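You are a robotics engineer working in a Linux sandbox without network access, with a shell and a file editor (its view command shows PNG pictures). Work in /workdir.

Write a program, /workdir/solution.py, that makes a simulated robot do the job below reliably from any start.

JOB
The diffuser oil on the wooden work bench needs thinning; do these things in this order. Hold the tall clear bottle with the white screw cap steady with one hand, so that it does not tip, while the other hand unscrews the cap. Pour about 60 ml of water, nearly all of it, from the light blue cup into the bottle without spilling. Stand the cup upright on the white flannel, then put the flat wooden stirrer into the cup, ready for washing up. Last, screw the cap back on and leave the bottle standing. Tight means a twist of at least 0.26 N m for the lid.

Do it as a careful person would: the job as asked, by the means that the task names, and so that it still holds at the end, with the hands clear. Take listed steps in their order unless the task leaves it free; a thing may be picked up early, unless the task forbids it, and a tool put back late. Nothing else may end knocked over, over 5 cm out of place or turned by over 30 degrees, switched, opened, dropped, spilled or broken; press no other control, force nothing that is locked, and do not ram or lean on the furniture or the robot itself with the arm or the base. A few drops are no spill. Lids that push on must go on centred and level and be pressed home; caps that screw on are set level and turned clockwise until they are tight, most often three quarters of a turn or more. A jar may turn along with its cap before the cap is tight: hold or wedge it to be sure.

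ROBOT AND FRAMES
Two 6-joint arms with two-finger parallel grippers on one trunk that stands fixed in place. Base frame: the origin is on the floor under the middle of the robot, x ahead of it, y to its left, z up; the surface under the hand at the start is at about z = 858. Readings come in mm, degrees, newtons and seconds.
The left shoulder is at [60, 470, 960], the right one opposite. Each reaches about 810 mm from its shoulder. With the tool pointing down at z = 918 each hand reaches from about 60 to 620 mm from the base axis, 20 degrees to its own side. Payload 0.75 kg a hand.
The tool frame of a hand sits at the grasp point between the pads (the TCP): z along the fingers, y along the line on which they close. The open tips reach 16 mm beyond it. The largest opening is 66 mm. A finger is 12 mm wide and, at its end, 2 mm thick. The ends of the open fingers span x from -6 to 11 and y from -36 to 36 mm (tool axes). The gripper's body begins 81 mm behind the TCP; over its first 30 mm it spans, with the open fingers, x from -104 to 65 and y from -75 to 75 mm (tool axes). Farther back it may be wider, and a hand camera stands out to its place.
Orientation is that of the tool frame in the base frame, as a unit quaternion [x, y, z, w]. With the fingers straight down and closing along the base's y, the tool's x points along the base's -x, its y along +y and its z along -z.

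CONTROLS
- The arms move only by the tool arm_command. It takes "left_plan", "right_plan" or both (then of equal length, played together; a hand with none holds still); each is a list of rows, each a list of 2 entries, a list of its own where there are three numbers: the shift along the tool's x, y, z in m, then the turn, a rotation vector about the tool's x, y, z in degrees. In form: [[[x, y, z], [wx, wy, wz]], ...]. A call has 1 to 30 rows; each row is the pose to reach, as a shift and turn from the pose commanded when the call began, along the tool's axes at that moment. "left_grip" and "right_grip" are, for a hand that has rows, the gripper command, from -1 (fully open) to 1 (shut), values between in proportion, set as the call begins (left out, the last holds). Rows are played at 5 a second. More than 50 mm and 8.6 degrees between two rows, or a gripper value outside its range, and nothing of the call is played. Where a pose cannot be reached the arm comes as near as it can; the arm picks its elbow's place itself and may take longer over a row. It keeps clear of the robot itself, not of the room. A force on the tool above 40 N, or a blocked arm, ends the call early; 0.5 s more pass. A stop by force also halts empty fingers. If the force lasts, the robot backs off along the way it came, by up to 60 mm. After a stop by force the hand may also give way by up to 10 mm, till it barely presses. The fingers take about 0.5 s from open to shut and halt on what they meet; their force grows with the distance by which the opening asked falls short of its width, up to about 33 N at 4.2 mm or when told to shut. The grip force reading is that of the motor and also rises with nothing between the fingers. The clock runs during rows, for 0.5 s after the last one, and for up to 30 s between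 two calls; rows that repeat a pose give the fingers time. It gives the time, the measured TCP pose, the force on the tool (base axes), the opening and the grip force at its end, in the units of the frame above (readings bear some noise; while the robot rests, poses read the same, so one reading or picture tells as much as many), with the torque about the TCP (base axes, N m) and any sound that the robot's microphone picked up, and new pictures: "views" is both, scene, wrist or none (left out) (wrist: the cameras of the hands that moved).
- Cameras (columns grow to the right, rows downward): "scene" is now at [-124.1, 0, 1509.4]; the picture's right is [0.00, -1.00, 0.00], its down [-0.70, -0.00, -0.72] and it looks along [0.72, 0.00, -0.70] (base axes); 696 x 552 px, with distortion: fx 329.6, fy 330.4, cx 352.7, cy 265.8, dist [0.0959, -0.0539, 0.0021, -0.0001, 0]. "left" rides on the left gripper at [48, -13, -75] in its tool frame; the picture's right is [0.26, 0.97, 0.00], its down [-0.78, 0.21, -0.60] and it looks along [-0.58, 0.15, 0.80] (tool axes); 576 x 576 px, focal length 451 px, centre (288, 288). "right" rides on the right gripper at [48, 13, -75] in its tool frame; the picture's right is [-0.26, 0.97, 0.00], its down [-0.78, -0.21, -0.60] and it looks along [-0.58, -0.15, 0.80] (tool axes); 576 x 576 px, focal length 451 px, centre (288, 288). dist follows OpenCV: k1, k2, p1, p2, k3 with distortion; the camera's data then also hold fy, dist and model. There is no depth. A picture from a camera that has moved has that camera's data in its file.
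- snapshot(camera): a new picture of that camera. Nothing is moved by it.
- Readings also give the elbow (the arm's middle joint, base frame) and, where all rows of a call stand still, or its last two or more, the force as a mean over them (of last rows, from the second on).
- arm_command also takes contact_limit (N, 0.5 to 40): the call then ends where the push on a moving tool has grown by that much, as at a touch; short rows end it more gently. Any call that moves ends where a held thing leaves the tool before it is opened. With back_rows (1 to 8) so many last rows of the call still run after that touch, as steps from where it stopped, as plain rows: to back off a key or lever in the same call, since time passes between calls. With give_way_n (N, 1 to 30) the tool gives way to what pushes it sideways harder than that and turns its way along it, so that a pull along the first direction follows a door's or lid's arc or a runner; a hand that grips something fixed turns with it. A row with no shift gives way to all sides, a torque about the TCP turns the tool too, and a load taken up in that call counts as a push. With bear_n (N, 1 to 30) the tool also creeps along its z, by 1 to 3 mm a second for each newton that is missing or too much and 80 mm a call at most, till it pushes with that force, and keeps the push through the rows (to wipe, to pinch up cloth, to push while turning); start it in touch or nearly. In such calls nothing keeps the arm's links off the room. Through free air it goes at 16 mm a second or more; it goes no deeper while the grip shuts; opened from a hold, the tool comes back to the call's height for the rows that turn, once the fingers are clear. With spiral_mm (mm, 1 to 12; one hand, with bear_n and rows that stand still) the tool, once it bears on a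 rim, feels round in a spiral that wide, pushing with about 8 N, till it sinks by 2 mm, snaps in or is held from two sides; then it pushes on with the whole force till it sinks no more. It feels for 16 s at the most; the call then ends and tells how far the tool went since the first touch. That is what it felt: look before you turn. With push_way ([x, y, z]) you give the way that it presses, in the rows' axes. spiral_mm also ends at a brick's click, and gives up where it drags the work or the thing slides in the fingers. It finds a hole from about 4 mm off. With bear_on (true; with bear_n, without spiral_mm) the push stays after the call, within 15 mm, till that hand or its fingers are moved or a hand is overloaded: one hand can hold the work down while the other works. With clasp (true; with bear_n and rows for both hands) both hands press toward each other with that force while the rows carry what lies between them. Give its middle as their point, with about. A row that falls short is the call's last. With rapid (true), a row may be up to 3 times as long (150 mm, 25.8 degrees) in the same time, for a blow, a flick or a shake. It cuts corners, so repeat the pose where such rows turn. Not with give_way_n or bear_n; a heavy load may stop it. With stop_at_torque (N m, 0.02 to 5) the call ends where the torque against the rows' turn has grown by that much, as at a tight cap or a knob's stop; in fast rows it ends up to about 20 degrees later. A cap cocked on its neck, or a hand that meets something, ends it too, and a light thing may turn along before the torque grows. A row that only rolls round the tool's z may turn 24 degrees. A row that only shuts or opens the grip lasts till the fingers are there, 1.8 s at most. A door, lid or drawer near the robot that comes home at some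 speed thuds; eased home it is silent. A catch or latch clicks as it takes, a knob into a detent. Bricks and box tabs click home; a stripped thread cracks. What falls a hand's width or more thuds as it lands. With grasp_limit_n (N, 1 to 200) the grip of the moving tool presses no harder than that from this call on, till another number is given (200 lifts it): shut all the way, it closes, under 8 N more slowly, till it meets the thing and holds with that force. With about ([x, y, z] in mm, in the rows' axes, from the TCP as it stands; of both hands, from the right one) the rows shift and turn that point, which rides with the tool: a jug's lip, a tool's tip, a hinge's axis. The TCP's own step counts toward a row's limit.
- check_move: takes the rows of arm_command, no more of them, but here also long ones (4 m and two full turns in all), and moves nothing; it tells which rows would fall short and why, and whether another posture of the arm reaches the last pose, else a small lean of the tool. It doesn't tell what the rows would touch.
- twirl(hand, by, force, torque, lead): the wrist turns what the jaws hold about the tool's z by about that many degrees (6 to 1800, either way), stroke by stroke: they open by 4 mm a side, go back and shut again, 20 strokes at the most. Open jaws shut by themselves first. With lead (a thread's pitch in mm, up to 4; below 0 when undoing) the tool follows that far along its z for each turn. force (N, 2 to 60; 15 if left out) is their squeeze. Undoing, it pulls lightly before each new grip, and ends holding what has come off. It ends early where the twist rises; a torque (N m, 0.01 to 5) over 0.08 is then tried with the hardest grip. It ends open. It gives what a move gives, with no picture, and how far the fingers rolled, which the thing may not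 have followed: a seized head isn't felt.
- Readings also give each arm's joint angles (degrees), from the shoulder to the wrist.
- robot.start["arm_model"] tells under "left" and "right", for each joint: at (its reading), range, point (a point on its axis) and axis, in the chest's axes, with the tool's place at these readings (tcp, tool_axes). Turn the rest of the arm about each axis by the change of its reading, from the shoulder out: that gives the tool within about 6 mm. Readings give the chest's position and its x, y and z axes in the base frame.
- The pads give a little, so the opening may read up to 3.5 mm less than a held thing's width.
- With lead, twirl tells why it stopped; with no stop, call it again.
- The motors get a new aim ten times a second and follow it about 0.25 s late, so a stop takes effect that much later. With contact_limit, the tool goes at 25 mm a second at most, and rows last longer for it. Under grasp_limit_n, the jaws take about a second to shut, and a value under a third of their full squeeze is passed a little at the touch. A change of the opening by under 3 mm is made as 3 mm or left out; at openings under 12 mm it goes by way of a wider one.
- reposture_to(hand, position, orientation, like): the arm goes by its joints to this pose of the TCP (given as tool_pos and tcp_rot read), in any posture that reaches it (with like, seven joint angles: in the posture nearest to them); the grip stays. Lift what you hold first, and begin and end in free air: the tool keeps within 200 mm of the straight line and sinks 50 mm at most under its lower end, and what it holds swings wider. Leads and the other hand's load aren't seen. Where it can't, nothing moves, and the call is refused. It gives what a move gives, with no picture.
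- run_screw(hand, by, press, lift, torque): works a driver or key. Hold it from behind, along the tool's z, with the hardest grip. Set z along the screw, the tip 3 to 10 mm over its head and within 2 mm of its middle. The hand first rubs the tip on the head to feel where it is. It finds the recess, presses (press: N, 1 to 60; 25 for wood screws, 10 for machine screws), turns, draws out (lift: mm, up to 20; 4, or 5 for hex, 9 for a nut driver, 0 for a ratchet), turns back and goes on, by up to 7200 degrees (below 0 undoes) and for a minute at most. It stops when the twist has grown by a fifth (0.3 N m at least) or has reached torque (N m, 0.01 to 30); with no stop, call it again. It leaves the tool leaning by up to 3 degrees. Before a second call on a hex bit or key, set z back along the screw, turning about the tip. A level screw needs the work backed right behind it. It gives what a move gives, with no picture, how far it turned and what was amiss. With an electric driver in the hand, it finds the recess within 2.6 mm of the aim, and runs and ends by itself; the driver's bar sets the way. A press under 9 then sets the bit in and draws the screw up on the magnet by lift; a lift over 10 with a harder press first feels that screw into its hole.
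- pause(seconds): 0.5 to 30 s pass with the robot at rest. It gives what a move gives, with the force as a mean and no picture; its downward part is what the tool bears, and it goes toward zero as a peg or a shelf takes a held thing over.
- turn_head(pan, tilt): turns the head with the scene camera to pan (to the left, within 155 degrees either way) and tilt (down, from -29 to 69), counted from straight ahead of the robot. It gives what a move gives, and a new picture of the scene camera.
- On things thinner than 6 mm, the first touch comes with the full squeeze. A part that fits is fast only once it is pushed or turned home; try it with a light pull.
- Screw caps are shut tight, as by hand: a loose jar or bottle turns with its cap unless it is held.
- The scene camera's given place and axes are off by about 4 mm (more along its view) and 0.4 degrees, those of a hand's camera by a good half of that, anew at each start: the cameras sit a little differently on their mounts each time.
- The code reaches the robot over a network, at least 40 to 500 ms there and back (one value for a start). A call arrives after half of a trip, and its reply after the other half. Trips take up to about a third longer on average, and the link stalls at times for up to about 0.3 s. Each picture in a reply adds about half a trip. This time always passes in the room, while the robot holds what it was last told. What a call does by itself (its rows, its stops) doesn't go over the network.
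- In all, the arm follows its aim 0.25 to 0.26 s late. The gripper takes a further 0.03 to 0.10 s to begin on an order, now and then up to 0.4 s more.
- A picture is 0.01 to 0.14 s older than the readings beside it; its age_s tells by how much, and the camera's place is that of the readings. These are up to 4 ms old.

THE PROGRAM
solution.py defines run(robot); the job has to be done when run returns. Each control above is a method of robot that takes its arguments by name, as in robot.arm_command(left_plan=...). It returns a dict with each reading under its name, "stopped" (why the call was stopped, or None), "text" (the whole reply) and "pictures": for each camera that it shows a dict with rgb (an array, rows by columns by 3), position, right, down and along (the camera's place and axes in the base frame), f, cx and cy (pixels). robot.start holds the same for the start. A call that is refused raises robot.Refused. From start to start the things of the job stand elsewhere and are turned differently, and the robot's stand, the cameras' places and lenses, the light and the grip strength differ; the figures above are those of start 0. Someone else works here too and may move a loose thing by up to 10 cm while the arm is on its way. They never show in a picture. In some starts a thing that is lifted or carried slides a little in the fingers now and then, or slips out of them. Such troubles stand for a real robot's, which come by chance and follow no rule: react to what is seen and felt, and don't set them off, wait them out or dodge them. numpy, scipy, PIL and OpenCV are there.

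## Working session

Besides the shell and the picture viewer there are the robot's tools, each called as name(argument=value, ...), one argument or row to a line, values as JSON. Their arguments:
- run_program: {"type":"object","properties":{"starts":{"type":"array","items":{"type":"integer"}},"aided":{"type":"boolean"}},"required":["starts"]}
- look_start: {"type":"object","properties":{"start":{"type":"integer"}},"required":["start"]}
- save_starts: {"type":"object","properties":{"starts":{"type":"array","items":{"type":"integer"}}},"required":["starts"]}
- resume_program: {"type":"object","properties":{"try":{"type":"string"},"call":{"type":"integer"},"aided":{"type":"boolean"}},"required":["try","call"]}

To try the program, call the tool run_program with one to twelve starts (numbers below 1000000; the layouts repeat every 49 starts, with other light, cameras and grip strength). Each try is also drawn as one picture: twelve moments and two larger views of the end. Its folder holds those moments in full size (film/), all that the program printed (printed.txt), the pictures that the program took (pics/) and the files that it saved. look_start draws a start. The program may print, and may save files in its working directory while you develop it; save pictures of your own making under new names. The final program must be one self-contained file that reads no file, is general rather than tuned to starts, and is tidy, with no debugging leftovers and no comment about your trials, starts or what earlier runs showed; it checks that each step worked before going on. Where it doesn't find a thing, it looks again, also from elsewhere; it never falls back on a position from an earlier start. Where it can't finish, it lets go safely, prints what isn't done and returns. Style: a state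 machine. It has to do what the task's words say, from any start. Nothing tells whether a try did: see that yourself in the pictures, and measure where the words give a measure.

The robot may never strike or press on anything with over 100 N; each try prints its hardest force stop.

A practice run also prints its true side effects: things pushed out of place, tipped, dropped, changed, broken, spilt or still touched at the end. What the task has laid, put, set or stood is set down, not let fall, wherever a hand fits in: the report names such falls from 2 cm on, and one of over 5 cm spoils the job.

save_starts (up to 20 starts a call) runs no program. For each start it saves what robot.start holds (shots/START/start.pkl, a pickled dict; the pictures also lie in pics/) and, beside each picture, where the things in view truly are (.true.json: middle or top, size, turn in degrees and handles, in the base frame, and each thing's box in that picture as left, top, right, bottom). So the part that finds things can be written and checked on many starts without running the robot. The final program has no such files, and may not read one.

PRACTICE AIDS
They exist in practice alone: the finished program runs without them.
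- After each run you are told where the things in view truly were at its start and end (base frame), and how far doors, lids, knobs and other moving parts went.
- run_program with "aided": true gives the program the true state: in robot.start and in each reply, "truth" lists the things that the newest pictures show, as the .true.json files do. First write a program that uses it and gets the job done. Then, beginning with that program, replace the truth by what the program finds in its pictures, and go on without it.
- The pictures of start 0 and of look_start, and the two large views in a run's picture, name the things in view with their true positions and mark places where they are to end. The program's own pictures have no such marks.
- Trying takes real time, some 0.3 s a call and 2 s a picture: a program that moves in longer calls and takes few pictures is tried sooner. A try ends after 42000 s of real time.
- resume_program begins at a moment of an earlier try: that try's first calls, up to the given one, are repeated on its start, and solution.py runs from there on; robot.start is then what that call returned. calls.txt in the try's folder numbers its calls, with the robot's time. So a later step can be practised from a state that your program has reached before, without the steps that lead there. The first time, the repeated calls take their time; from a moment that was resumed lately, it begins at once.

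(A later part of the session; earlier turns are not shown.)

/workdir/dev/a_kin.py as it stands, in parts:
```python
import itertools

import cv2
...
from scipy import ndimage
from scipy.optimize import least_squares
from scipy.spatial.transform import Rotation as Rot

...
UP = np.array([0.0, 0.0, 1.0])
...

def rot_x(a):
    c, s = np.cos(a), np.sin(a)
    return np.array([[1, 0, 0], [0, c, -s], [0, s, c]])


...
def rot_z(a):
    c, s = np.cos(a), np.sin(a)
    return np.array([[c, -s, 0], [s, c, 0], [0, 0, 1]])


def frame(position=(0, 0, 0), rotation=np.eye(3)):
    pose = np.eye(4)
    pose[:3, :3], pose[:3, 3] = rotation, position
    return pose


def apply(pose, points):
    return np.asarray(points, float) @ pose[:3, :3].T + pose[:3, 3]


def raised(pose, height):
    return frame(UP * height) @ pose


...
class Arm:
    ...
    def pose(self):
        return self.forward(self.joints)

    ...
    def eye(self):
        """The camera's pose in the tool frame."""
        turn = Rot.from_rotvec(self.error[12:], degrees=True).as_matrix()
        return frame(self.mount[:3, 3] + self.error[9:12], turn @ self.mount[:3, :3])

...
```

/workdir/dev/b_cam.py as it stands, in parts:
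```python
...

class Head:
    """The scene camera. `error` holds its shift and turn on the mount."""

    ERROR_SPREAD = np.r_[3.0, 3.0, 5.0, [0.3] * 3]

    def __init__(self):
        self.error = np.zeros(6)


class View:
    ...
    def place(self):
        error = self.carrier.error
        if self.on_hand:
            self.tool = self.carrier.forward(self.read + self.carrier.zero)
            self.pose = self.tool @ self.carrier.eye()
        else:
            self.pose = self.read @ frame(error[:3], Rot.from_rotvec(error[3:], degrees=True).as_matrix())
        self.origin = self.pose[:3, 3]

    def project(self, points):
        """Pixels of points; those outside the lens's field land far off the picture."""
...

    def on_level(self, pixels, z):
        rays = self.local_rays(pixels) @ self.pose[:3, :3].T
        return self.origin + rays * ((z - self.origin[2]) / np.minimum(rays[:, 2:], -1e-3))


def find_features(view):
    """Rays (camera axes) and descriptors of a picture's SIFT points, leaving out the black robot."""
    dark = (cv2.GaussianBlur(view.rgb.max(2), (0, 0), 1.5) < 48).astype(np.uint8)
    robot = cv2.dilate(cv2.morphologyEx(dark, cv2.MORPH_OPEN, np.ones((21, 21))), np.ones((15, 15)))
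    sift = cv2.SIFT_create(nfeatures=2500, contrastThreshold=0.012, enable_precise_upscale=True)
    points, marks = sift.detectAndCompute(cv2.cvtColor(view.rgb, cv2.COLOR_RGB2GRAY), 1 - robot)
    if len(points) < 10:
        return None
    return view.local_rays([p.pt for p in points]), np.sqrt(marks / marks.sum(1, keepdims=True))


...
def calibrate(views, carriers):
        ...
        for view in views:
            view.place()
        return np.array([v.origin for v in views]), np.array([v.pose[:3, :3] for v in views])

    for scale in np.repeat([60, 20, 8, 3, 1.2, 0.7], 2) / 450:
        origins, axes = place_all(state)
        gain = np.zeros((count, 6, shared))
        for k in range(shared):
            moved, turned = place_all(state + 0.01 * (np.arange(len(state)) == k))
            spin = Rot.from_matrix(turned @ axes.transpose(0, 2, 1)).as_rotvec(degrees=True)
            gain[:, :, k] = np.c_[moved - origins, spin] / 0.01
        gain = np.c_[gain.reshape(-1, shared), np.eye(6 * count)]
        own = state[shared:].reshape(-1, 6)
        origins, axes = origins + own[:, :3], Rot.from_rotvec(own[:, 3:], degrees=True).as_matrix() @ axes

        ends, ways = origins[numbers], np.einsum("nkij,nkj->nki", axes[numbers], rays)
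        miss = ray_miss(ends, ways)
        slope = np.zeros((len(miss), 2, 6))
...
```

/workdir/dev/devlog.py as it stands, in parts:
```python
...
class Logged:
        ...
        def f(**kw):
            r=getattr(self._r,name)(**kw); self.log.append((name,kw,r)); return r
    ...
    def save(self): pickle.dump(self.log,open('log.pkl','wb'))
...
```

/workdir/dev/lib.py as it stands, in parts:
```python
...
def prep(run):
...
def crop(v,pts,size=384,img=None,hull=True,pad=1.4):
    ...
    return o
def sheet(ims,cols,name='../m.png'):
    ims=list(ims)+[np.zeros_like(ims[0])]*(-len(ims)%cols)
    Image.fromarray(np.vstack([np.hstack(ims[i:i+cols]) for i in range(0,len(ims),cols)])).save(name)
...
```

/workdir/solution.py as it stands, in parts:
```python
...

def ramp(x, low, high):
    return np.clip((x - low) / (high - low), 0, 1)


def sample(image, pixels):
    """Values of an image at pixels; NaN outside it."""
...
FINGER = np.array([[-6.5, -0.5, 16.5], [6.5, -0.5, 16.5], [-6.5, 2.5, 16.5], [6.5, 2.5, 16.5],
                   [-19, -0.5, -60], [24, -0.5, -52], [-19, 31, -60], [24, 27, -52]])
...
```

View /workdir/m.png

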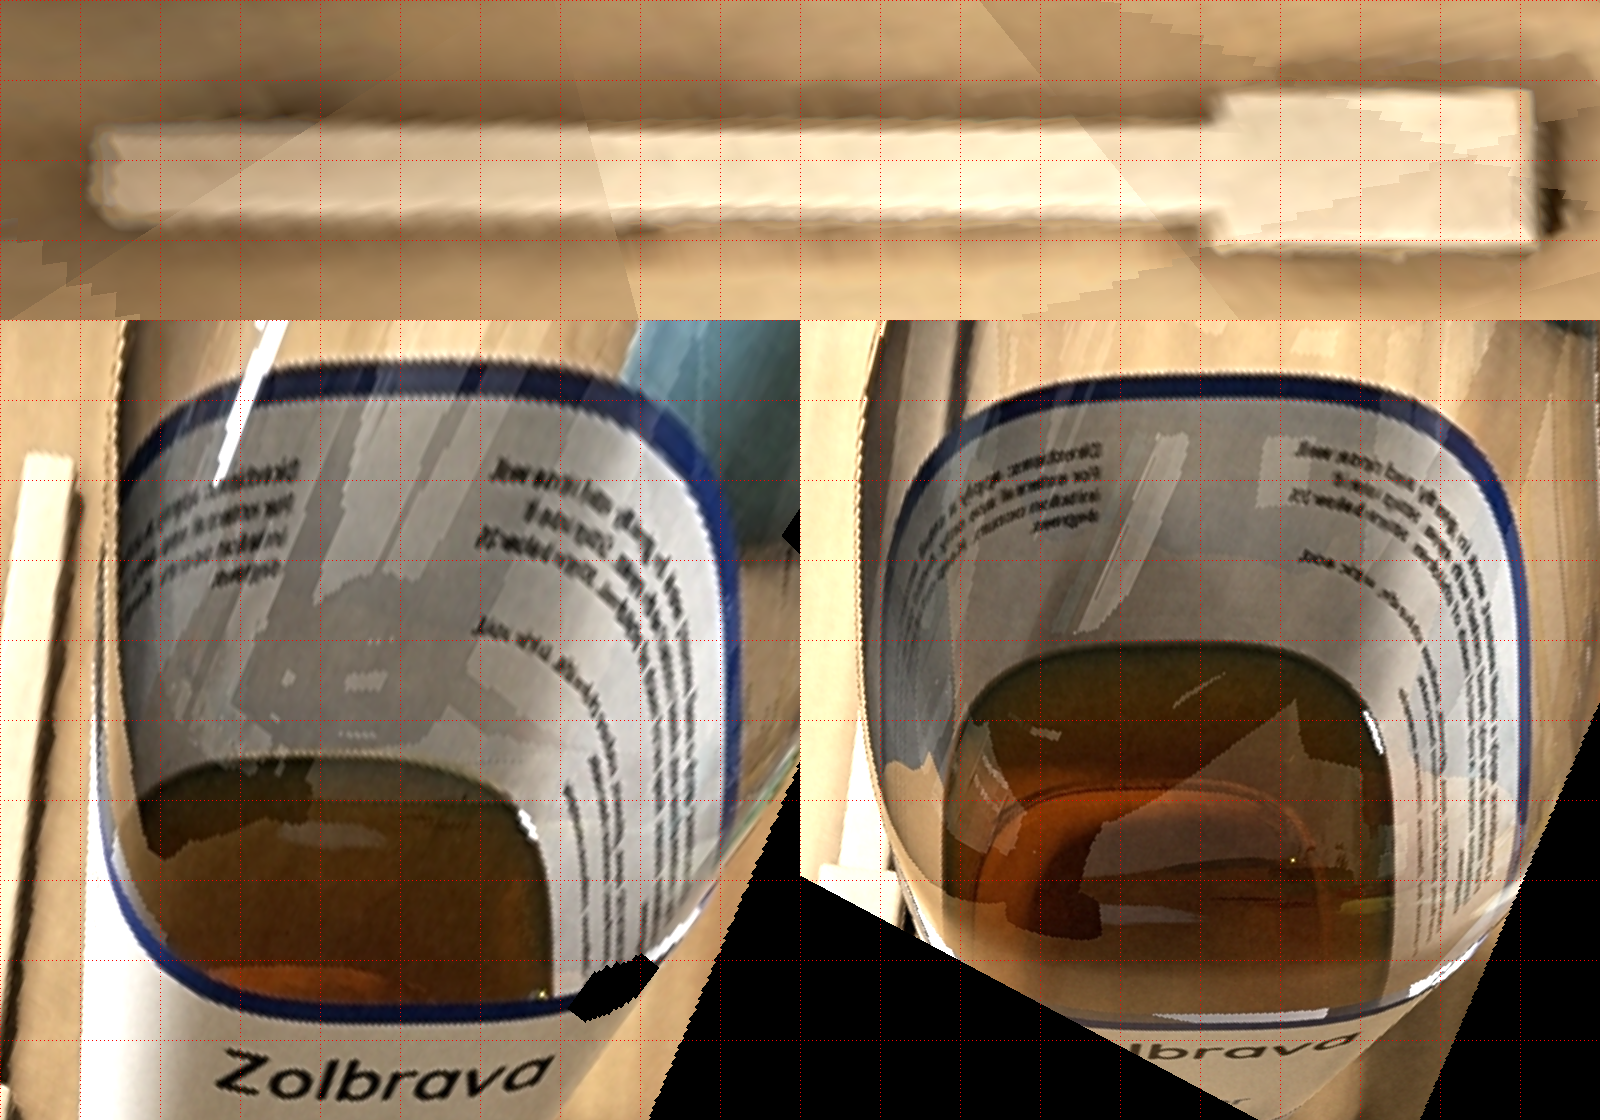

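```bash
cd /workdir/dev; python3 - <<'EOF'
s=open('a_kin.py').read()
s=s.replace("import itertools\n","import functools\nimport itertools\n").replace("from scipy.optimize import least_squares\n","from scipy.spatial.distance import cdist\n")
s=s.replace('''def rot_x(a):''','''def ramp(x, low, high):
    return np.clip((x - low) / (high - low), 0, 1)


def rot_x(a):''',1)
s=s.replace('''def raised(pose''','''def nudged(pose, values):
    """A pose shifted (mm) and turned (degrees) in its own axes."""
    return pose @ frame(values[:3], cv2.Rodrigues(np.radians(values[3:]))[0])


def turned(pose, degrees):
    return pose @ frame(rotation=rot_z(np.radians(degrees)))


def raised(pose''',1)
open('a_kin.py','w').write(s)
s=open('b_cam.py').read()
s=s.replace("self.read @ frame(error[:3], Rot.from_rotvec(error[3:], degrees=True).as_matrix())","nudged(self.read, error)")
s=s.replace("moved, turned = place_all","moved, swung = place_all").replace("Rot.from_matrix(turned @","Rot.from_matrix(swung @")
s=s.replace('''class Head:''','''FINGER = np.array([[-6.5, 0, 16.5], [6.5, 0, 16.5], [-6.5, 3, 16.5], [6.5, 3, 16.5], [-14, 19, -20], [18, 19, -20],
                   [-24, 0, -50], [26, 0, -48], [-24, 30, -50], [28, 30, -48]])


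class Head:''',1)
a=s.index("    def on_level"); b=s.index("def find_features")
s=s[:a]+'''    def sees(self, points):
        pixels = self.project(points)
        return ((pixels > 0) & (pixels < self.rgb.shape[1::-1])).all(-1)

    @functools.cached_property
    def black(self):
        """The large black areas, which are the robot."""
        dark = (cv2.GaussianBlur(self.rgb.max(2), (0, 0), 1.5) < 42).astype(np.uint8)
        return cv2.morphologyEx(dark, cv2.MORPH_OPEN, np.ones((15, 15)))

    @functools.cached_property
    def tints(self):
        """Balanced brightness, and the logarithms of red and of blue over green; NaN on the robot."""
        hidden = self.black.copy()
        for side in (1, -1) if self.on_hand else ():
            corners = self.project(apply(self.tool, (FINGER + [0, self.opening / 2, 0]) * [1, side, 1]))
            cv2.fillConvexPoly(hidden, cv2.convexHull(corners.astype(np.int32)), 1)
        rgb = cv2.GaussianBlur(self.rgb.astype(np.float32), (0, 0), 0.6) * self.carrier.gains + 6
        rgb[cv2.dilate(hidden, np.ones((5, 5))) > 0] = np.nan
        return rgb[..., 1], np.log(rgb[..., 0] / rgb[..., 1]), np.log(rgb[..., 2] / rgb[..., 1])


'''+s[b:]
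a=s.index("    dark = (cv2.GaussianBlur(view.rgb"); b=s.index("    sift = ")
s=s[:a]+"    robot = cv2.dilate(view.black, np.ones((15, 15)))\n"+s[b:]
open('b_cam.py','w').write(s)
EOF
cat > c_see.py <<'EOF'
# ---------------------------------------------------------------- seeing

WOOD = np.array([176.0, 138.0, 95.0])
CELL = 2.5
EDGE = np.array([1, 2, 3, 2, 0, -2, -3, -2, -1]) / 8
RIDGE = np.array([1, 2, 3, 4, 5, 4, 3, 2, 1]) / 25


def sample(image, pixels):
    """Values of an image at a table of pixels; NaN outside it."""
    return cv2.remap(image.astype(np.float32), pixels.astype(np.float32), None, cv2.INTER_LINEAR,
                     borderValue=[np.nan] * 4)


def level_grid(low, high, z, step=CELL):
    axes = np.arange(low[0], high[0], step), np.arange(low[1], high[1], step), z
    return np.stack(np.meshgrid(*axes, indexing="ij"), -1)[:, :, 0]


def mosaic(views, shade, grid):
    """The mean shade that the views show at the points of a grid; 0 where none shows them."""
    values = np.array([sample(shade(view), view.project(grid)) for view in views])
    return np.nansum(values, 0) / (np.isfinite(values).sum(0) + 0.2)


def balance(views, bench):
    """Gives each camera the colour gains under which the bench has the colour of wood."""
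    patch = level_grid((370, -450), (560, 550), bench, 5)
    for carrier in {view.carrier for view in views}:
        colours = np.concatenate([sample(v.rgb, v.project(patch)) for v in views if v.carrier is carrier])
        colours = colours[colours.max(2) > 50]
        tint = np.median(colours / np.maximum(colours[:, 1:2], 1), 0)
        carrier.gains = (WOOD / (tint * np.median(colours[:, 1]))).astype(np.float32)


def wooden(view):
    _, red, blue = view.tints
    return ramp(np.abs(red - 0.24), 0.18, 0.12) * ramp(np.abs(blue + 0.38), 0.24, 0.17)


def pale_wood(view):
    level, red, blue = view.tints
    woody = ramp(np.abs(red - 0.2), 0.22, 0.16) * ramp(np.abs(blue + 0.34), 0.3, 0.22)
    return woody * (np.log(level / WOOD[2]) + blue)


def light_blue(view):
    _, red, blue = view.tints
    return ramp(blue - red, -0.2, 0.25) * ramp(blue, -0.2, -0.02)


def dark_blue(view):
    _, red, blue = view.tints
    return ramp(blue + np.minimum(red, 0) / 2, 0.05, 0.6)


def white(view):
    level, red, blue = view.tints
    return ramp(np.hypot(red, blue), 0.45, 0.05) * ramp(level, -40, 170)


def outline(view, points):
    """Samples on the outline of a convex body: weights on its points, and outward normals in the picture."""
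    pixels = view.project(points)
    hull = cv2.convexHull(pixels.astype(np.float32), returnPoints=False).ravel()
    after = np.roll(hull, -1)
    edges = pixels[after] - pixels[hull]
    lengths = np.linalg.norm(edges, axis=1) + 1e-9
    ends = np.cumsum(lengths)
    marks = np.linspace(0, ends[-1], int(np.clip(ends[-1] / 4, 20, 300)), endpoint=False)
    edge = np.searchsorted(ends, marks)
    weights = np.zeros((len(marks), len(points)))
    weights[np.arange(len(marks)), hull[edge]] = (ends[edge] - marks) / lengths[edge]
    weights[np.arange(len(marks)), after[edge]] += 1 - weights.sum(1)
    return weights, edges[edge, ::-1] * [1, -1] / lengths[edge, None]


def fit_outline(thing, views, guess, spread, reaches=(9, 6, 4, 2.5, 1.5, 1.5)):
    """Moves a thing from a guessed pose until its outline lies on the edge of its shade in all views.

    The spread is the guess's doubt along and about its axes; the reaches are how far the edge is sought, in mm.
    Returns the pose and the share of the visible outline that fits.
    """
    views = [view for view in views if view.sees(apply(guess, np.concatenate(thing.parts))).mean() > 0.2]
    images = [thing.shade(view) for view in views]
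    values, share = np.zeros(6), 0.0
    prior = 1 / (np.array(spread) + 1e-3)
    for reach in reaches:
        slopes, misses, fitting, visible = [np.diag(prior)], [-values * prior], 0.0, 0
        poses = [nudged(guess, values + 0.01 * e) for e in np.eye(7)[:, 1:]]
        for (view, image), part in itertools.product(zip(views, images), thing.parts):
            points = apply(poses[0], part)
            weights, normals = outline(view, points)
            pixels = view.project(np.array([apply(pose, weights @ part) for pose in poses]))
            span = max(1.5, reach * view.focal[0] / np.linalg.norm(points.mean(0) - view.origin))
            steps = np.arange(-int(2 * span) - 4, int(2 * span) + 5) / 2
            profiles = sample(image, pixels[0, :, None] + steps[:, None] * normals[:, None])
            signs = ndimage.correlate1d(profiles, thing.kernel, axis=1)[:, 4:-4]
            steps, seen = steps[4:-4], np.isfinite(signs[:, signs.shape[1] // 2])
            signs = np.nan_to_num(signs)
            best = (signs * (1 - 0.4 * (steps / span) ** 2)).argmax(1)
            miss, strength = steps[best], ramp(signs[np.arange(len(best)), best], 0.03, 0.15) * seen
            fitting += np.sum(strength * (np.abs(miss) < max(1.1, 0.7 * span)))
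            visible += seen.sum()
            trust = np.sqrt(strength / (1 + (2.5 * miss / span) ** 2)) / 2
            slopes.append((np.sum((pixels[1:] - pixels[0]) * normals, 2) * trust).T / 0.01)
            misses.append(miss * trust)
        values = values + np.linalg.lstsq(np.concatenate(slopes), np.concatenate(misses), rcond=None)[0]
        share = fitting / max(visible, 25)
    return nudged(guess, values), share


def search(thing, views, grid):
    """The pose on a level grid at which a thing's marks stand out most in the views."""
    maps = [mosaic(views, shade, grid + UP * z).astype(np.float32) for shade, z, _, _ in thing.marks]
    best = -np.inf, None
    for yaw in np.radians(thing.yaws):
        score = 0
        for image, (_, _, shapes, filled) in zip(maps, thing.marks):
            inside = np.zeros((111, 111), np.uint8)
            for shape in shapes:
                corners = np.round((shape @ rot_z(yaw).T)[:, 1::-1] / CELL + 55).astype(np.int32)
                cv2.drawContours(inside, [cv2.convexHull(corners)], 0, 1, -1 if filled else 1)
            round_it = cv2.dilate(inside, cv2.getStructuringElement(cv2.MORPH_ELLIPSE, (11, 11))) - inside
            score = score + cv2.filter2D(image, -1, inside / inside.sum() - round_it / round_it.sum())
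        if score.max() > best[0]:
            best = score.max(), frame(grid.reshape(-1, 3)[score.argmax()], rot_z(yaw))
    return best[1], best[0]


# ---------------------------------------------------------------- the things of the job

def ring(radius, z, count=40, squareness=2.0):
    a = np.linspace(0, 2 * np.pi, count, endpoint=False)
    ways = np.c_[np.cos(a), np.sin(a)]
    return np.c_[radius * ways / np.linalg.norm(ways, squareness, axis=1)[:, None], np.full(count, float(z))]


def box(xs, ys, zs):
    return np.array(list(itertools.product(xs, ys, zs)), float)


def balls(*groups):
    """Spheres (x, y, z, radius) from pairs of centres and a radius."""
    return np.concatenate([np.insert(np.reshape(centres, (-1, 3)) * 1.0, 3, radius, 1) for centres, radius in groups])


class Thing:
    """A loose thing. Its frame lies in the middle of its foot, z up.

    `parts` are the convex bodies whose outline is fitted to `shade`, `marks` the level cuts (shade, height, shapes,
    filled) by which it is searched for at all `yaws`, and `body` the spheres that must be kept clear.
    """

    kernel = EDGE
    yaws = [0]
    mass = 0.0

    def __init__(self):
        self.pose = None

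    @property
    def place(self):
        return self.pose[:3, 3]


class Bottle(Thing):
    name = "bottle"
    NECK, CAP_SEAT, MOUTH = 171.0, 186.5, 213.0
    parts = [ring(38.5, 107, 60, 3.6)]
    shade, kernel = staticmethod(dark_blue), RIDGE
    marks = [(dark_blue, 107, parts, False), (white, 55, parts, True)]
    yaws = range(0, 90, 15)
    body = balls((box([0], [0], [15, 45, 75, 105]), 46), ([0, 0, 140], 30), (box([0], [0], [178, 196]), 18))


class Cap(Thing):
    name = "cap"
    parts = [np.r_[ring(19.1, 0), ring(18.3, 28.5), ring(17, 30)]]
    shade = staticmethod(white)
    marks = [(white, 15, parts, True), (white, 30, parts, True)]
    body = balls((np.r_[ring(11, 8, 6), ring(11, 22, 6)], 8.5))


class Cup(Thing):
    name = "cup"
    RIM, HEIGHT = 32.7, 85.5
    parts = [np.r_[ring(27.3, 0), ring(RIM, HEIGHT)]]
    shade = staticmethod(light_blue)
    marks = [(light_blue, z, [ring(27.3 + z / 16, 0)], True) for z in (5, 45, 82)]
    body = balls((np.concatenate([ring(19.5 + z / 16, z, 10) for z in (8, 31, 55, 78)]), 8.5))


class Stirrer(Thing):
    """The paddle is at its +x end."""

    name = "stirrer"
    parts = [box([-90, 50], [-6, 6], [0, 6]), box([50, 90], [-10, 10], [0, 6])]
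    shade = staticmethod(pale_wood)
    marks = [(pale_wood, 5, parts, True)]
    yaws = range(0, 360, 4)
    body = balls((box(range(-84, 50, 12), [0], [6]), 6.5), (box([58, 70, 84], [-4, 4], [6]), 6.5))


class Flannel(Thing):
    name = "flannel"
    THICK = 4.5
    parts = [box([-79, 79], [-79, 79], [3])]
    shade = staticmethod(white)
    marks = [(white, 4, parts, True)]
    yaws = range(0, 90, 6)
    body = np.zeros((0, 4))


EOF
cat > t.py <<'EOF'
from lib import *
NAMES={'bottle':'oil bottle','cup':'beaker','stirrer':'stirrer','flannel':'flannel'}
def tru(log,n):
    for _,_,r in log[:26]:
        for t in r.get('truth',[]):
            if NAMES[n] in t['name'] and (n!='flannel' or min(np.ptp(np.array(t['corners'])[:,:2],axis=0))>140): return t
for run in ('022_start7','022_start19','022_start12','022_start37','022_start29','005_start0','007_start5'):
    arms,head,views,log,X=prep('../runs/'+run); views=views[3:23]
    z0=tru(log,'cup')['foot_top_z'][0]
    z=np.percentile(X[(X[:,0]>200)&(X[:,0]<800)&(abs(X[:,2]-860)<30),2],20)
    g=level_grid((170,-700),(730,700),z); o='%s %.1f'%(run[4:],z-z0); t0=time.time()
    for T in (Cup(),Bottle(),Stirrer(),Flannel()):
        p,sc=search(T,views,g); p,sh=fit_outline(T,views,p,[5,5,4,0,0,10*(len(T.yaws)>1)]); t=tru(log,T.name)
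        e=p[:3,3]-[*t['centre'][:2],z0]; ya=(np.degrees(np.arctan2(p[1,0],p[0,0]))-t.get('yaw',0)+45)%(360 if T.name=='stirrer' else 90)-45
        o+=' | %s %.2f %.2f %s %.0f'%(T.name[:3],sc,sh,e,ya)
    print(o,'%.0fs'%(time.time()-t0))
EOF
python3 -W ignore t.py
```

```text
start7 2.8 | cup 1.41 0.83 [3.2 3.6 4.3] -39 | bot 0.31 0.13 [-0.4  4.8  4.6] -40 | sti 0.35 0.30 [124.8 444.    5. ] 22 | fla 0.70 0.70 [2.7 2.8 6. ] -1 2s
start19 -4.7 | cup 1.48 0.85 [-0.5  0.  -3.6] 22 | bot 0.28 0.23 [ 1.4  0.5 -2.2] -4 | sti 0.28 0.43 [-138.1   -0.3   -5.3] 193 | fla 0.57 0.91 [-0.1 -0.5 -0.8] -7 2s
start12 -1.5 | cup 1.28 0.90 [4.1 2.1 0. ] -4 | bot 0.32 0.25 [2.9 0.  1.5] 2 | sti 0.42 0.53 [ 455.7 -869.7    4. ] -3 | fla 0.76 0.61 [ 3.1 -0.8  1. ] -2 2s
start37 0.5 | cup 1.35 0.82 [-4.9 -0.4 -0.4] -6 | bot 0.24 0.06 [-13.6  -0.9   6.3] -6 | sti 0.44 0.47 [409.8 549.4   5.8] 201 | fla 0.64 0.84 [-8.   1.8  2.9] -1 2s
start29 0.4 | cup 1.24 0.83 [ 1.9 -2.2  0.1] -17 | bot 0.41 0.00 [297.5 -87.5   0.4] 17 | sti 0.64 0.72 [-118.  -869.5    0.8] -27 | fla 0.73 0.64 [ 0.3 -2.8  3.1] -3 2s
start0 -0.6 | cup 1.50 0.94 [-0.4  5.   3.3] 20 | bot 0.35 0.25 [-1.3  4.9  3.5] -1 | sti 0.29 0.67 [-28.6 139.6  -1.3] 164 | fla 0.81 0.69 [4.1 4.7 2.3] 2 2s
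start5 1.6 | cup 1.58 0.93 [-0.5  1.1  0.9] 44 | bot 0.32 0.07 [-22.4  -3.1   2.8] 3 | sti 0.68 0.56 [ 422.4 -836.6    4.5] 178 | fla 0.77 0.56 [ 1.3 -1.8  4.3] -2 2s
```

```bash
cd /workdir/dev; sed -n '2,6p' t.py >> lib.py; cat > t2.py <<'EOF'
from lib import *
ims=[];cr=[]
for run in ('022_start7','022_start19','022_start37','005_start0'):
    arms,head,views,log,X=prep('../runs/'+run); views=views[3:23]
    z0=tru(log,'cup')['foot_top_z'][0]
    g=level_grid((170,-700),(730,700),z0+5)
    ims.append(np.repeat((128+200*mosaic(views,pale_wood,g)).clip(0,255).astype(np.uint8)[::-1,::-1,None],3,2))
    t=tru(log,'bottle'); P=apply(frame([*t['centre'][:2],z0],rot_z(np.radians(t['yaw']))),Bottle.parts[0])
    vs=sorted([v for v in views if v.sees(P).all()],key=lambda v:np.linalg.norm(v.origin-P[0]))
    for v in vs[:3:2]:
        cr+=[crop(v,P[::15],280,hull=False),crop(v,P[::15],280,dark_blue(v),hull=False)]
sheet(ims,2); a=np.array(Image.open('../m.png')); sheet(cr,4); b=np.array(Image.open('../m.png'))
Image.fromarray(np.vstack([a,b])).save('../m.png')
EOF
python3 -W ignore t2.py
```

```text
(no output)
```

View /workdir/m.png

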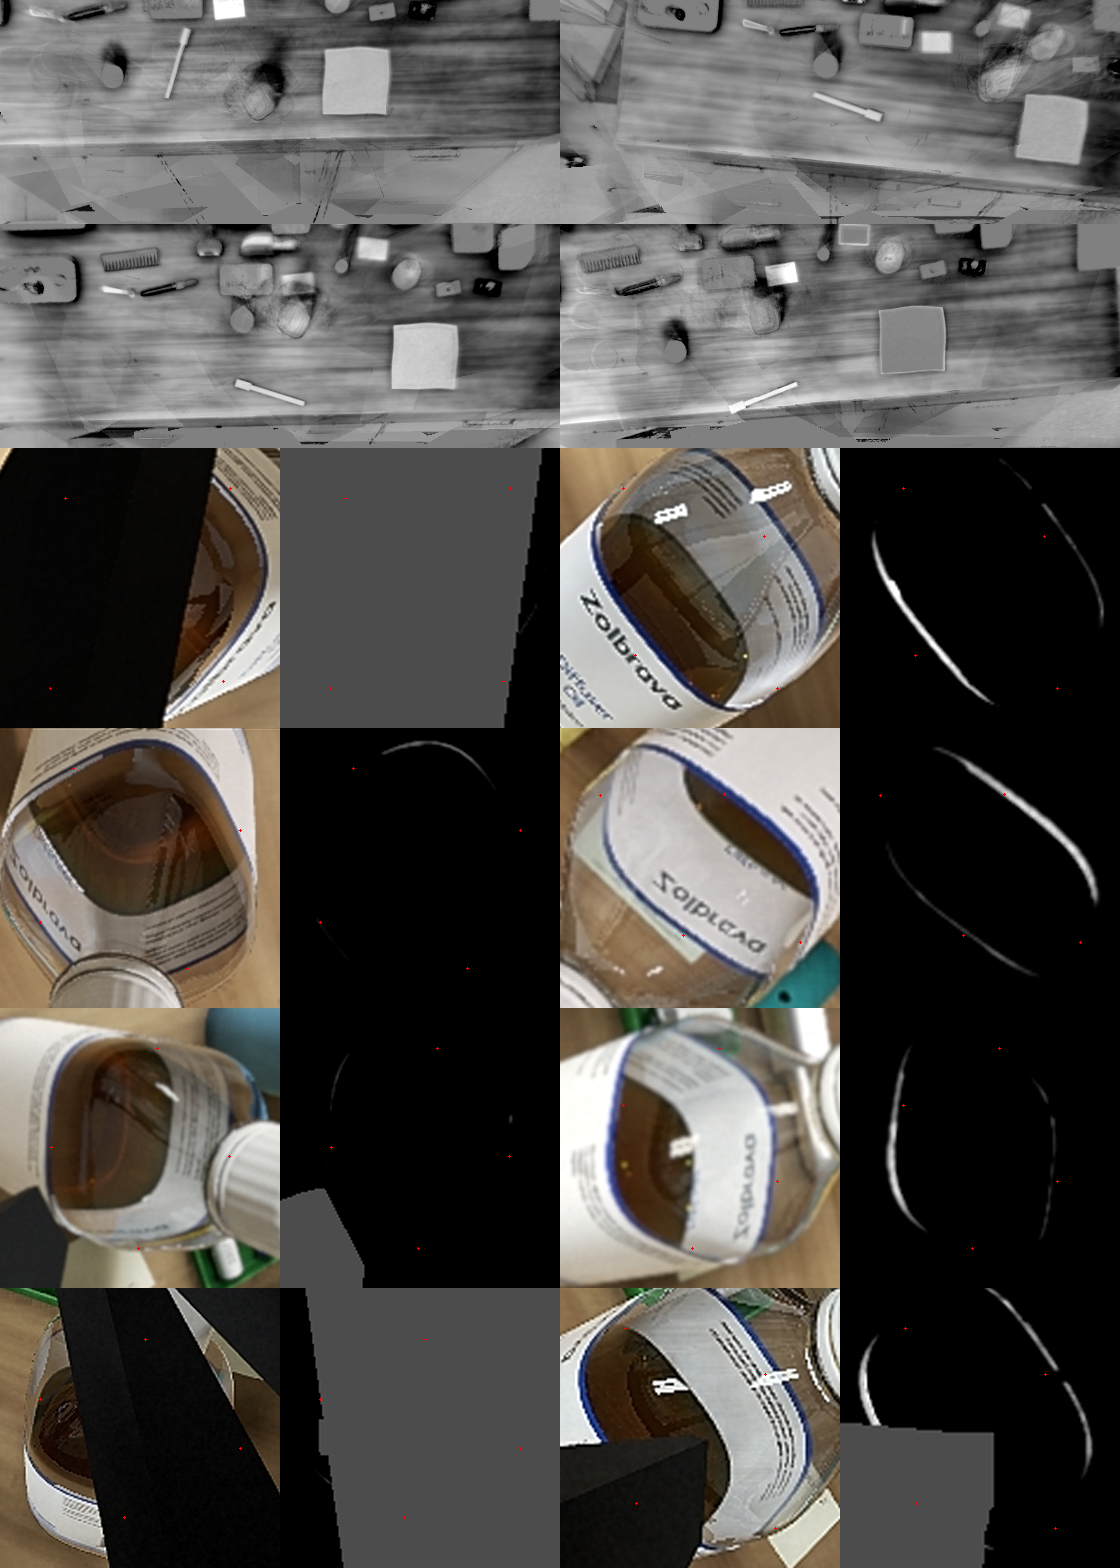

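```bash
cd /workdir/dev; python3 - <<'EOF'
s=open('c_see.py').read()
def rep(a,b):
    global s
    assert a in s,a
    s=s.replace(a,b)
rep("ramp(blue + np.minimum(red, 0) / 2, 0.05, 0.6)","ramp(blue + red / 2, 0.02, 0.45)")
rep('''    views = [view for view in views if view.sees(apply(guess, np.concatenate(thing.parts))).mean() > 0.2]
    images = [thing.shade(view) for view in views]
''','''    sights = [(view, part, shade(view), kernel) for view in views for part, shade, kernel in thing.parts
              if view.sees(apply(guess, part)).mean() > 0.2]
''')
rep("for (view, image), part in itertools.product(zip(views, images), thing.parts):","for view, part, image, kernel in sights:")
rep("profiles, thing.kernel,","profiles, kernel,")
a=s.index("def search("); b=s.index("# ---------------------------------------------------------------- the things")
s=s[:a]+'''def disc(diameter):
    return cv2.getStructuringElement(cv2.MORPH_ELLIPSE, (int(diameter / CELL) | 1,) * 2)


def search(thing, views, grid):
    """The pose on a level grid at which a thing's marks stand out most from the wood in the views."""
    maps = [mosaic(views, shade, grid + UP * z) for _, shade, z in thing.marks]
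    maps = [ramp(cv2.morphologyEx(image, cv2.MORPH_TOPHAT, disc(thing.width)), 0, thing.contrast) for image in maps]
    wood = mosaic(views, wooden, grid)
    best = -np.inf, None
    for yaw in np.radians(thing.yaws):
        score = 0
        for image, (shapes, _, _) in zip(maps, thing.marks):
            inside = np.zeros((111, 111), np.uint8)
            for shape in shapes:
                corners = np.round((shape @ rot_z(yaw).T)[:, 1::-1] / CELL + 55).astype(np.int32)
                cv2.fillConvexPoly(inside, cv2.convexHull(corners), 1)
            border = cv2.dilate(inside, disc(28)) - inside
            score += (cv2.filter2D(image, -1, inside / inside.sum())
                      + cv2.filter2D(0.3 * wood - image, -1, border / border.sum())) / len(maps)
        if score.max() > best[0]:
            best = score.max(), frame(grid.reshape(-1, 3)[score.argmax()], rot_z(yaw))
    return best[1], best[0]


'''+s[b:]
a=s.index("class Thing:")
s=s[:a]+'''class Thing:
    """A loose thing. Its frame lies in the middle of its foot, z up.

    It is searched for at all `yaws` by its `marks`, level cuts (shapes, shade, height) that are narrower than `width`.
    Its pose is fitted by its convex `parts` (points, shade, kernel). `body` holds the spheres that it fills.
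    """

    yaws = [0]
    contrast = 0.7
    mass = 0.0
    pose = None

    @property
    def place(self):
        return self.pose[:3, 3]


class Cap(Thing):
    name, width = "cap", 70
    SHAPE = np.r_[ring(19.1, 0), ring(18.3, 28.5), ring(17, 30)]
    parts = [(SHAPE, white, EDGE)]
    marks = [([SHAPE], white, z) for z in (5, 28)]
    body = balls((np.r_[ring(11, 8, 6), ring(11, 22, 6)], 8))


class Bottle(Thing):
    name, width, yaws = "bottle", 130, range(0, 90, 15)
    NECK, CAP_SEAT, MOUTH = 171.0, 186.5, 213.0
    LABEL = np.r_[ring(38.5, 25, 60, 3.6), ring(38.5, 105.5, 60, 3.6)]
    BELLY = [(LABEL, white, EDGE), (ring(38.5, 107, 60, 3.6), dark_blue, RIDGE)]
    COLLAR = np.r_[ring(19, 181), ring(19, 185)]
    body = balls((box([0], [0], [46, 75, 105]), 46), ([0, 0, 140], 30), (box([0], [0], [178, 196]), 18))
    shut = True

    @property
    def parts(self):
        return [*self.BELLY, (Cap.SHAPE + UP * self.CAP_SEAT if self.shut else self.COLLAR, white, EDGE)]

    @property
    def marks(self):
        return [([self.LABEL], white, 50)] + [([Cap.SHAPE], white, self.CAP_SEAT + 20)] * self.shut


class Cup(Thing):
    name, width = "cup", 130
    RIM, HEIGHT = 32.7, 85.5
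    parts = [(np.r_[ring(27.3, 0), ring(RIM, HEIGHT)], light_blue, EDGE)]
    marks = [([ring(27.3 + z / 16, 0)], light_blue, z) for z in (5, 45, 82)]
    body = balls((np.concatenate([ring(19.5 + z / 16, z, 10) for z in (8, 31, 55, 78)]), 8))


class Stirrer(Thing):
    """The paddle is at its +x end."""

    name, width, yaws, contrast = "stirrer", 32, range(0, 360, 3), 0.25
    SHAPES = [box([-90, 50], [-6, 6], [0, 6]), box([50, 90], [-10, 10], [0, 6])]
    parts = [(shape, pale_wood, EDGE) for shape in SHAPES]
    marks = [(SHAPES, pale_wood, 5)]
    body = balls((box(range(-84, 50, 12), [0], [6]), 6), (box([58, 70, 84], [-4, 4], [6]), 6))


class Flannel(Thing):
    name, width, yaws = "flannel", 200, range(0, 90, 6)
    THICK = 4.5
    SHAPE = box([-79, 79], [-79, 79], [3])
    parts = [(SHAPE, white, EDGE)]
    marks = [([SHAPE], white, 4)]
    body = np.zeros((0, 4))


'''
open('c_see.py','w').write(s)
EOF
cat > t2.py <<'EOF'
from lib import *
# fit the label's and collar's dimensions with the pose held by the cap
data=[]
for run in ('022_start7','022_start12','022_start37','022_start29','007_start5'):
    arms,head,views,log,X=prep('../runs/'+run); views=[v for v in views[3:] if v.on_hand]
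    t=tru(log,'bottle'); P=frame([*t['centre'][:2],t['foot_top_z'][0]],rot_z(np.radians(t['yaw'])))
    c,sh=fit_outline(Cap(),views,raised(P,186.5),[8,8,5,0,0,0],(9,9,6,4,2.5,1.5)); t=tru(log,'cup')
    cu,_=fit_outline(Cup(),views,frame([*t['centre'][:2],t['foot_top_z'][0]]),[8,8,5,0,0,0],(9,9,6,4,2.5,1.5))
    print(run,'%.2f'%sh,c[2,3]-186.5-cu[2,3]); data.append((views,raised(c,-186.5)))
def share(part):
    T=Thing(); T.parts=[part]; return np.mean([fit_outline(T,v,P,[0]*6,(1.,))[1] for v,P in data])
def tune(f,p,steps):
    p=np.array(p,float); b=share(f(*p))
    for it in range(3):
        for i,st in enumerate(steps):
            for sg in (1,-1):
                while 1:
                    q=p.copy(); q[i]+=sg*st; c=share(f(*q))
                    if c>b: p,b=q,c
                    else: break
    print(p,b)
tune(lambda r,z,e:(ring(r,z,60,e),dark_blue,RIDGE),[38.5,107,3.6],[.4,1,.2])
tune(lambda r,z0,z,e:(np.r_[ring(r,z0,60,e),ring(r,z,60,e)],white,EDGE),[38.5,25,105.5,3.6],[.4,3,1,.2])
EOF
python3 -W ignore t2.py; python3 -W ignore t.py
```

```text
Traceback (most recent call last):
  File "/workdir/dev/t2.py", line 1, in <module>
    from lib import *
  File "/workdir/dev/lib.py", line 6, in <module>
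    exec(compile(open(_f).read(),_f,'exec'))
    ~~~~^^^^^^^^^^^^^^^^^^^^^^^^^^^^^^^^^^^^
  File "/workdir/dev/c_see.py", line 172, in <module>
    class Cap(Thing):
  File "/workdir/dev/c_see.py", line 176, in Cap
    marks = [([SHAPE], white, z) for z in (5, 28)]
               ^^^^^
NameError: name 'SHAPE' is not defined
Traceback (most recent call last):
  File "/workdir/dev/t.py", line 1, in <module>
    from lib import *
  File "/workdir/dev/lib.py", line 6, in <module>
    exec(compile(open(_f).read(),_f,'exec'))
    ~~~~^^^^^^^^^^^^^^^^^^^^^^^^^^^^^^^^^^^^
  File "/workdir/dev/c_see.py", line 172, in <module>
    class Cap(Thing):
  File "/workdir/dev/c_see.py", line 176, in Cap
    marks = [([SHAPE], white, z) for z in (5, 28)]
               ^^^^^
NameError: name 'SHAPE' is not defined
```

```bash
cd /workdir/dev; sed -i 's/marks = \[(\[SHAPE\], white, z) for z in (5, 28)\]/marks = [([SHAPE], white, 5), ([SHAPE], white, 28)]/' c_see.py; python3 -W ignore t2.py 2>&1 | tail -8; python3 -W ignore t.py 2>&1 | tail -8
```

```text
022_start7 0.50 -3.892764969077689
022_start12 0.60 0.026763714973981223
022_start37 0.66 1.1104530878138803
022_start29 0.67 0.0954799366380712
007_start5 0.72 0.2569332429740143
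[ 37.7 109.    3.4] 0.35719805285474854
[ 38.9  22.  106.5   3.2] 0.8432343662875293
start7 2.8 | cup 0.68 0.83 [3.2 3.6 4.3] -39 | bot 0.54 0.44 [0.3 3.9 3.8] -18 | sti 1.01 0.72 [3.3 4.  4.8] -0 | fla 1.06 0.70 [2.7 2.8 6. ] -1 5s
start19 -4.7 | cup 0.74 0.85 [-0.6  0.1 -3.6] 22 | bot 0.49 0.68 [ 1.1  0.7 -2.9] 2 | sti 1.01 0.76 [-0.8 -0.4 -3.6] 0 | fla 0.92 0.92 [-0.1 -0.6 -0.9] -7 5s
start12 -1.5 | cup 0.64 0.90 [4.1 2.1 0. ] -4 | bot 0.54 0.43 [ 1.3  1.8 -0.3] 21 | sti 0.91 0.79 [ 4.5  2.  -0.7] -1 | fla 1.02 0.61 [ 3.1 -0.8  1. ] -2 4s
start37 0.5 | cup 0.72 0.82 [-4.9 -0.4 -0.4] -6 | bot 0.48 0.59 [-5.2 -0.7  1.2] 0 | sti 1.07 0.81 [-5.2  0.1  1.3] -1 | fla 1.08 0.84 [-8.   1.7  3. ] -1 5s
start29 0.4 | cup 0.66 0.83 [ 1.9 -2.2  0.1] -17 | bot 0.52 0.21 [-8.2 -2.2  1.1] -8 | sti 1.04 0.85 [0.8 0.4 0.4] 0 | fla 0.96 0.62 [ 0.8 -3.   3.1] -3 4s
start0 -0.6 | cup 0.65 0.94 [-0.4  5.   3.3] 20 | bot 0.56 0.69 [0.4 5.1 2.7] -0 | sti 0.90 0.68 [0.8 5.6 1.1] 0 | fla 1.06 0.69 [4.1 4.7 2.3] 2 4s
start5 1.6 | cup 0.65 0.93 [-0.5  1.1  0.9] 44 | bot 0.47 0.18 [-20.3  -3.4   1.8] 5 | sti 1.06 0.76 [-0.4  0.4  0. ] 0 | fla 1.00 0.56 [ 1.3 -1.8  4.3] -2 4s
```

```bash
cd /workdir/dev; cat > ed.py <<'EOF'
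class Ed:
    def __init__(s,f): s.f='/workdir/dev/'+f; s.s=open(s.f).read()
    def __enter__(s): return s
    def __exit__(s,t,*a):
        if t is None: open(s.f,'w').write(s.s)
    def rep(s,a,b,n=1):
        assert s.s.count(a)==n,(s.s.count(a),a)
        s.s=s.s.replace(a,b)
    def span(s,a,b,new):
        i=s.s.index(a); j=s.s.index(b,i) if b else len(s.s)
        s.s=s.s[:i]+new+s.s[j:]
EOF
python3 - <<'EOF'
from ed import Ed
with Ed('c_see.py') as e:
    e.rep("np.isfinite(values).sum(0) + 0.2)","np.isfinite(values).sum(0) + 0.06 * len(views))")
    e.rep("np.r_[ring(38.5, 25, 60, 3.6), ring(38.5, 105.5, 60, 3.6)]","np.r_[ring(38.7, 22, 60, 3.3), ring(38.7, 106.5, 60, 3.3)]")
    e.rep("ring(38.5, 107, 60, 3.6)","ring(38, 108.5, 60, 3.3)")
    e.rep('''The pose on a level grid at which a thing's marks stand out most from the wood in the views.''','''The three poses on a level grid at which a thing's marks stand out most from the wood, with their scores.''')
    e.rep('''    best = -np.inf, None
    for yaw in np.radians(thing.yaws):
        score = 0
''','''    scores = np.zeros((len(thing.yaws), *wood.shape), np.float32)
    for score, yaw in zip(scores, np.radians(thing.yaws)):
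''')
    e.span("        if score.max() > best[0]:","# -------",'''    for _ in range(3):
        k, i, j = np.unravel_index(scores.argmax(), scores.shape)
        yield turned(frame(grid[i, j]), thing.yaws[k]), scores[k, i, j]
        scores[:, np.linalg.norm(grid - grid[i, j], axis=2) < 25] = -1


def locate(thing, views, grid, height_doubt=1.0):
    """The pose of a thing that stands somewhere on a level grid, and how sure that is (0 to about 1)."""
    spread = [10, 10, height_doubt, 0, 0, 15 * (len(thing.yaws) > 1)]
    found = []
    for guess, score in search(thing, views, grid):
        for yaw in thing.yaw_tries:
            pose, _ = fit_outline(thing, views, turned(guess, yaw), np.multiply(spread, [1, 1, 0, 0, 0, 1]),
                                  np.minimum([20, 14, 9], thing.width / 6))
            pose, share = fit_outline(thing, views, pose, spread, (6, 4, 2.5, 1.5, 1.5))
            found.append((pose, share * max(score, 0) ** 0.5))
    return max(found, key=lambda fit: fit[1])


''')
    e.rep("    yaws = [0]\n","    yaws = yaw_tries = [0]\n")
    e.rep('name, width, yaws = "bottle", 130, range(0, 90, 15)','name, width, yaws, yaw_tries = "bottle", 130, (0, 45), (0, 30, 60)')
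with Ed('t.py') as e:
    e.rep("p,sc=search(T,views,g); p,sh=fit_outline(T,views,p,[5,5,4,0,0,10*(len(T.yaws)>1)]);","p,sh=locate(T,views,g,4); sc=next(search(T,views,g))[1];")
EOF
python3 -W ignore t.py 2>&1 | tail -8
```

```text
start7 2.8 | cup 0.68 0.67 [3.2 3.5 4.2] -39 | bot 0.51 0.51 [2.8 3.2 3.6] -0 | sti 0.99 0.71 [3.3 4.1 4.5] -0 | fla 1.05 0.73 [2.7 3.  5.7] -1 13s
start19 -4.7 | cup 0.74 0.73 [-0.5  0.  -3.6] 22 | bot 0.45 0.51 [ 1.1  0.4 -3.5] 1 | sti 1.00 0.74 [-0.8 -0.4 -3.8] 0 | fla 0.86 0.85 [ 0.1 -0.4 -0.9] -7 11s
start12 -1.5 | cup 0.64 0.72 [4.1 2.1 0. ] -4 | bot 0.52 0.49 [2.9 0.5 0.1] -2 | sti 0.88 0.74 [ 4.5  2.5 -1. ] -1 | fla 1.01 0.61 [ 3.3 -0.7  0.6] -2 11s
start37 0.5 | cup 0.70 0.69 [-4.9 -0.4 -0.4] -6 | bot 0.44 0.44 [-5.3 -0.6  0.7] 0 | sti 1.04 0.82 [-5.1  0.3  1.1] -1 | fla 1.04 0.86 [-7.8  1.8  2.5] -1 11s
start29 0.4 | cup 0.64 0.66 [ 1.9 -2.2  0.1] -17 | bot 0.49 0.47 [ 1.2 -1.8  0. ] 1 | sti 0.99 0.84 [0.7 0.5 0.4] 0 | fla 0.96 0.61 [ 0.5 -2.4  2.7] -3 11s
start0 -0.6 | cup 0.66 0.76 [-0.4  5.   3.3] 20 | bot 0.53 0.52 [0.4 5.1 2.1] -0 | sti 0.86 0.63 [1.1 5.3 0.8] 0 | fla 1.05 0.71 [4.1 4.6 2.1] 2 11s
start5 1.6 | cup 0.66 0.76 [-0.5  1.1  0.9] 44 | bot 0.44 0.45 [-0.1  1.1  1. ] 1 | sti 1.03 0.80 [-0.4  0.3  0.2] 0 | fla 0.99 0.56 [ 1.8 -1.2  3.7] -2 11s
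```

```bash
cd /workdir/dev; cat > t2.py <<'EOF'
from lib import *
ims=[]
for run in ('022_start7','022_start19','022_start12','022_start37','022_start29','005_start0'):
    arms,head,views,log,X=prep('../runs/'+run); views=views[3:23]
    z0=tru(log,'cup')['foot_top_z'][0]; t0=time.time()
    g=level_grid((100,-800),(900,800),z0,8)
    W=[cv2.erode(np.nan_to_num(wooden(v)),np.ones((3,3))) for v in views]
    free=np.array([np.nansum([sample(w,v.project(g+UP*z))>.6 for v,w in zip(views,W)],0)>=2 for z in np.arange(0,300,8)])
    H=np.where(free.any(0),free.argmax(0),len(free))*8
    print(time.time()-t0)
    im=cv2.applyColorMap((H*255/304).astype(np.uint8),cv2.COLORMAP_JET)[...,::-1].copy(); im[H==0]=255
    ims.append(cv2.resize(im[::-1,::-1],None,fx=2.5,fy=2.5,interpolation=cv2.INTER_NEAREST))
sheet(ims,3)
EOF
python3 -W ignore t2.py | tail -1
```

```text
0.7544145584106445
```

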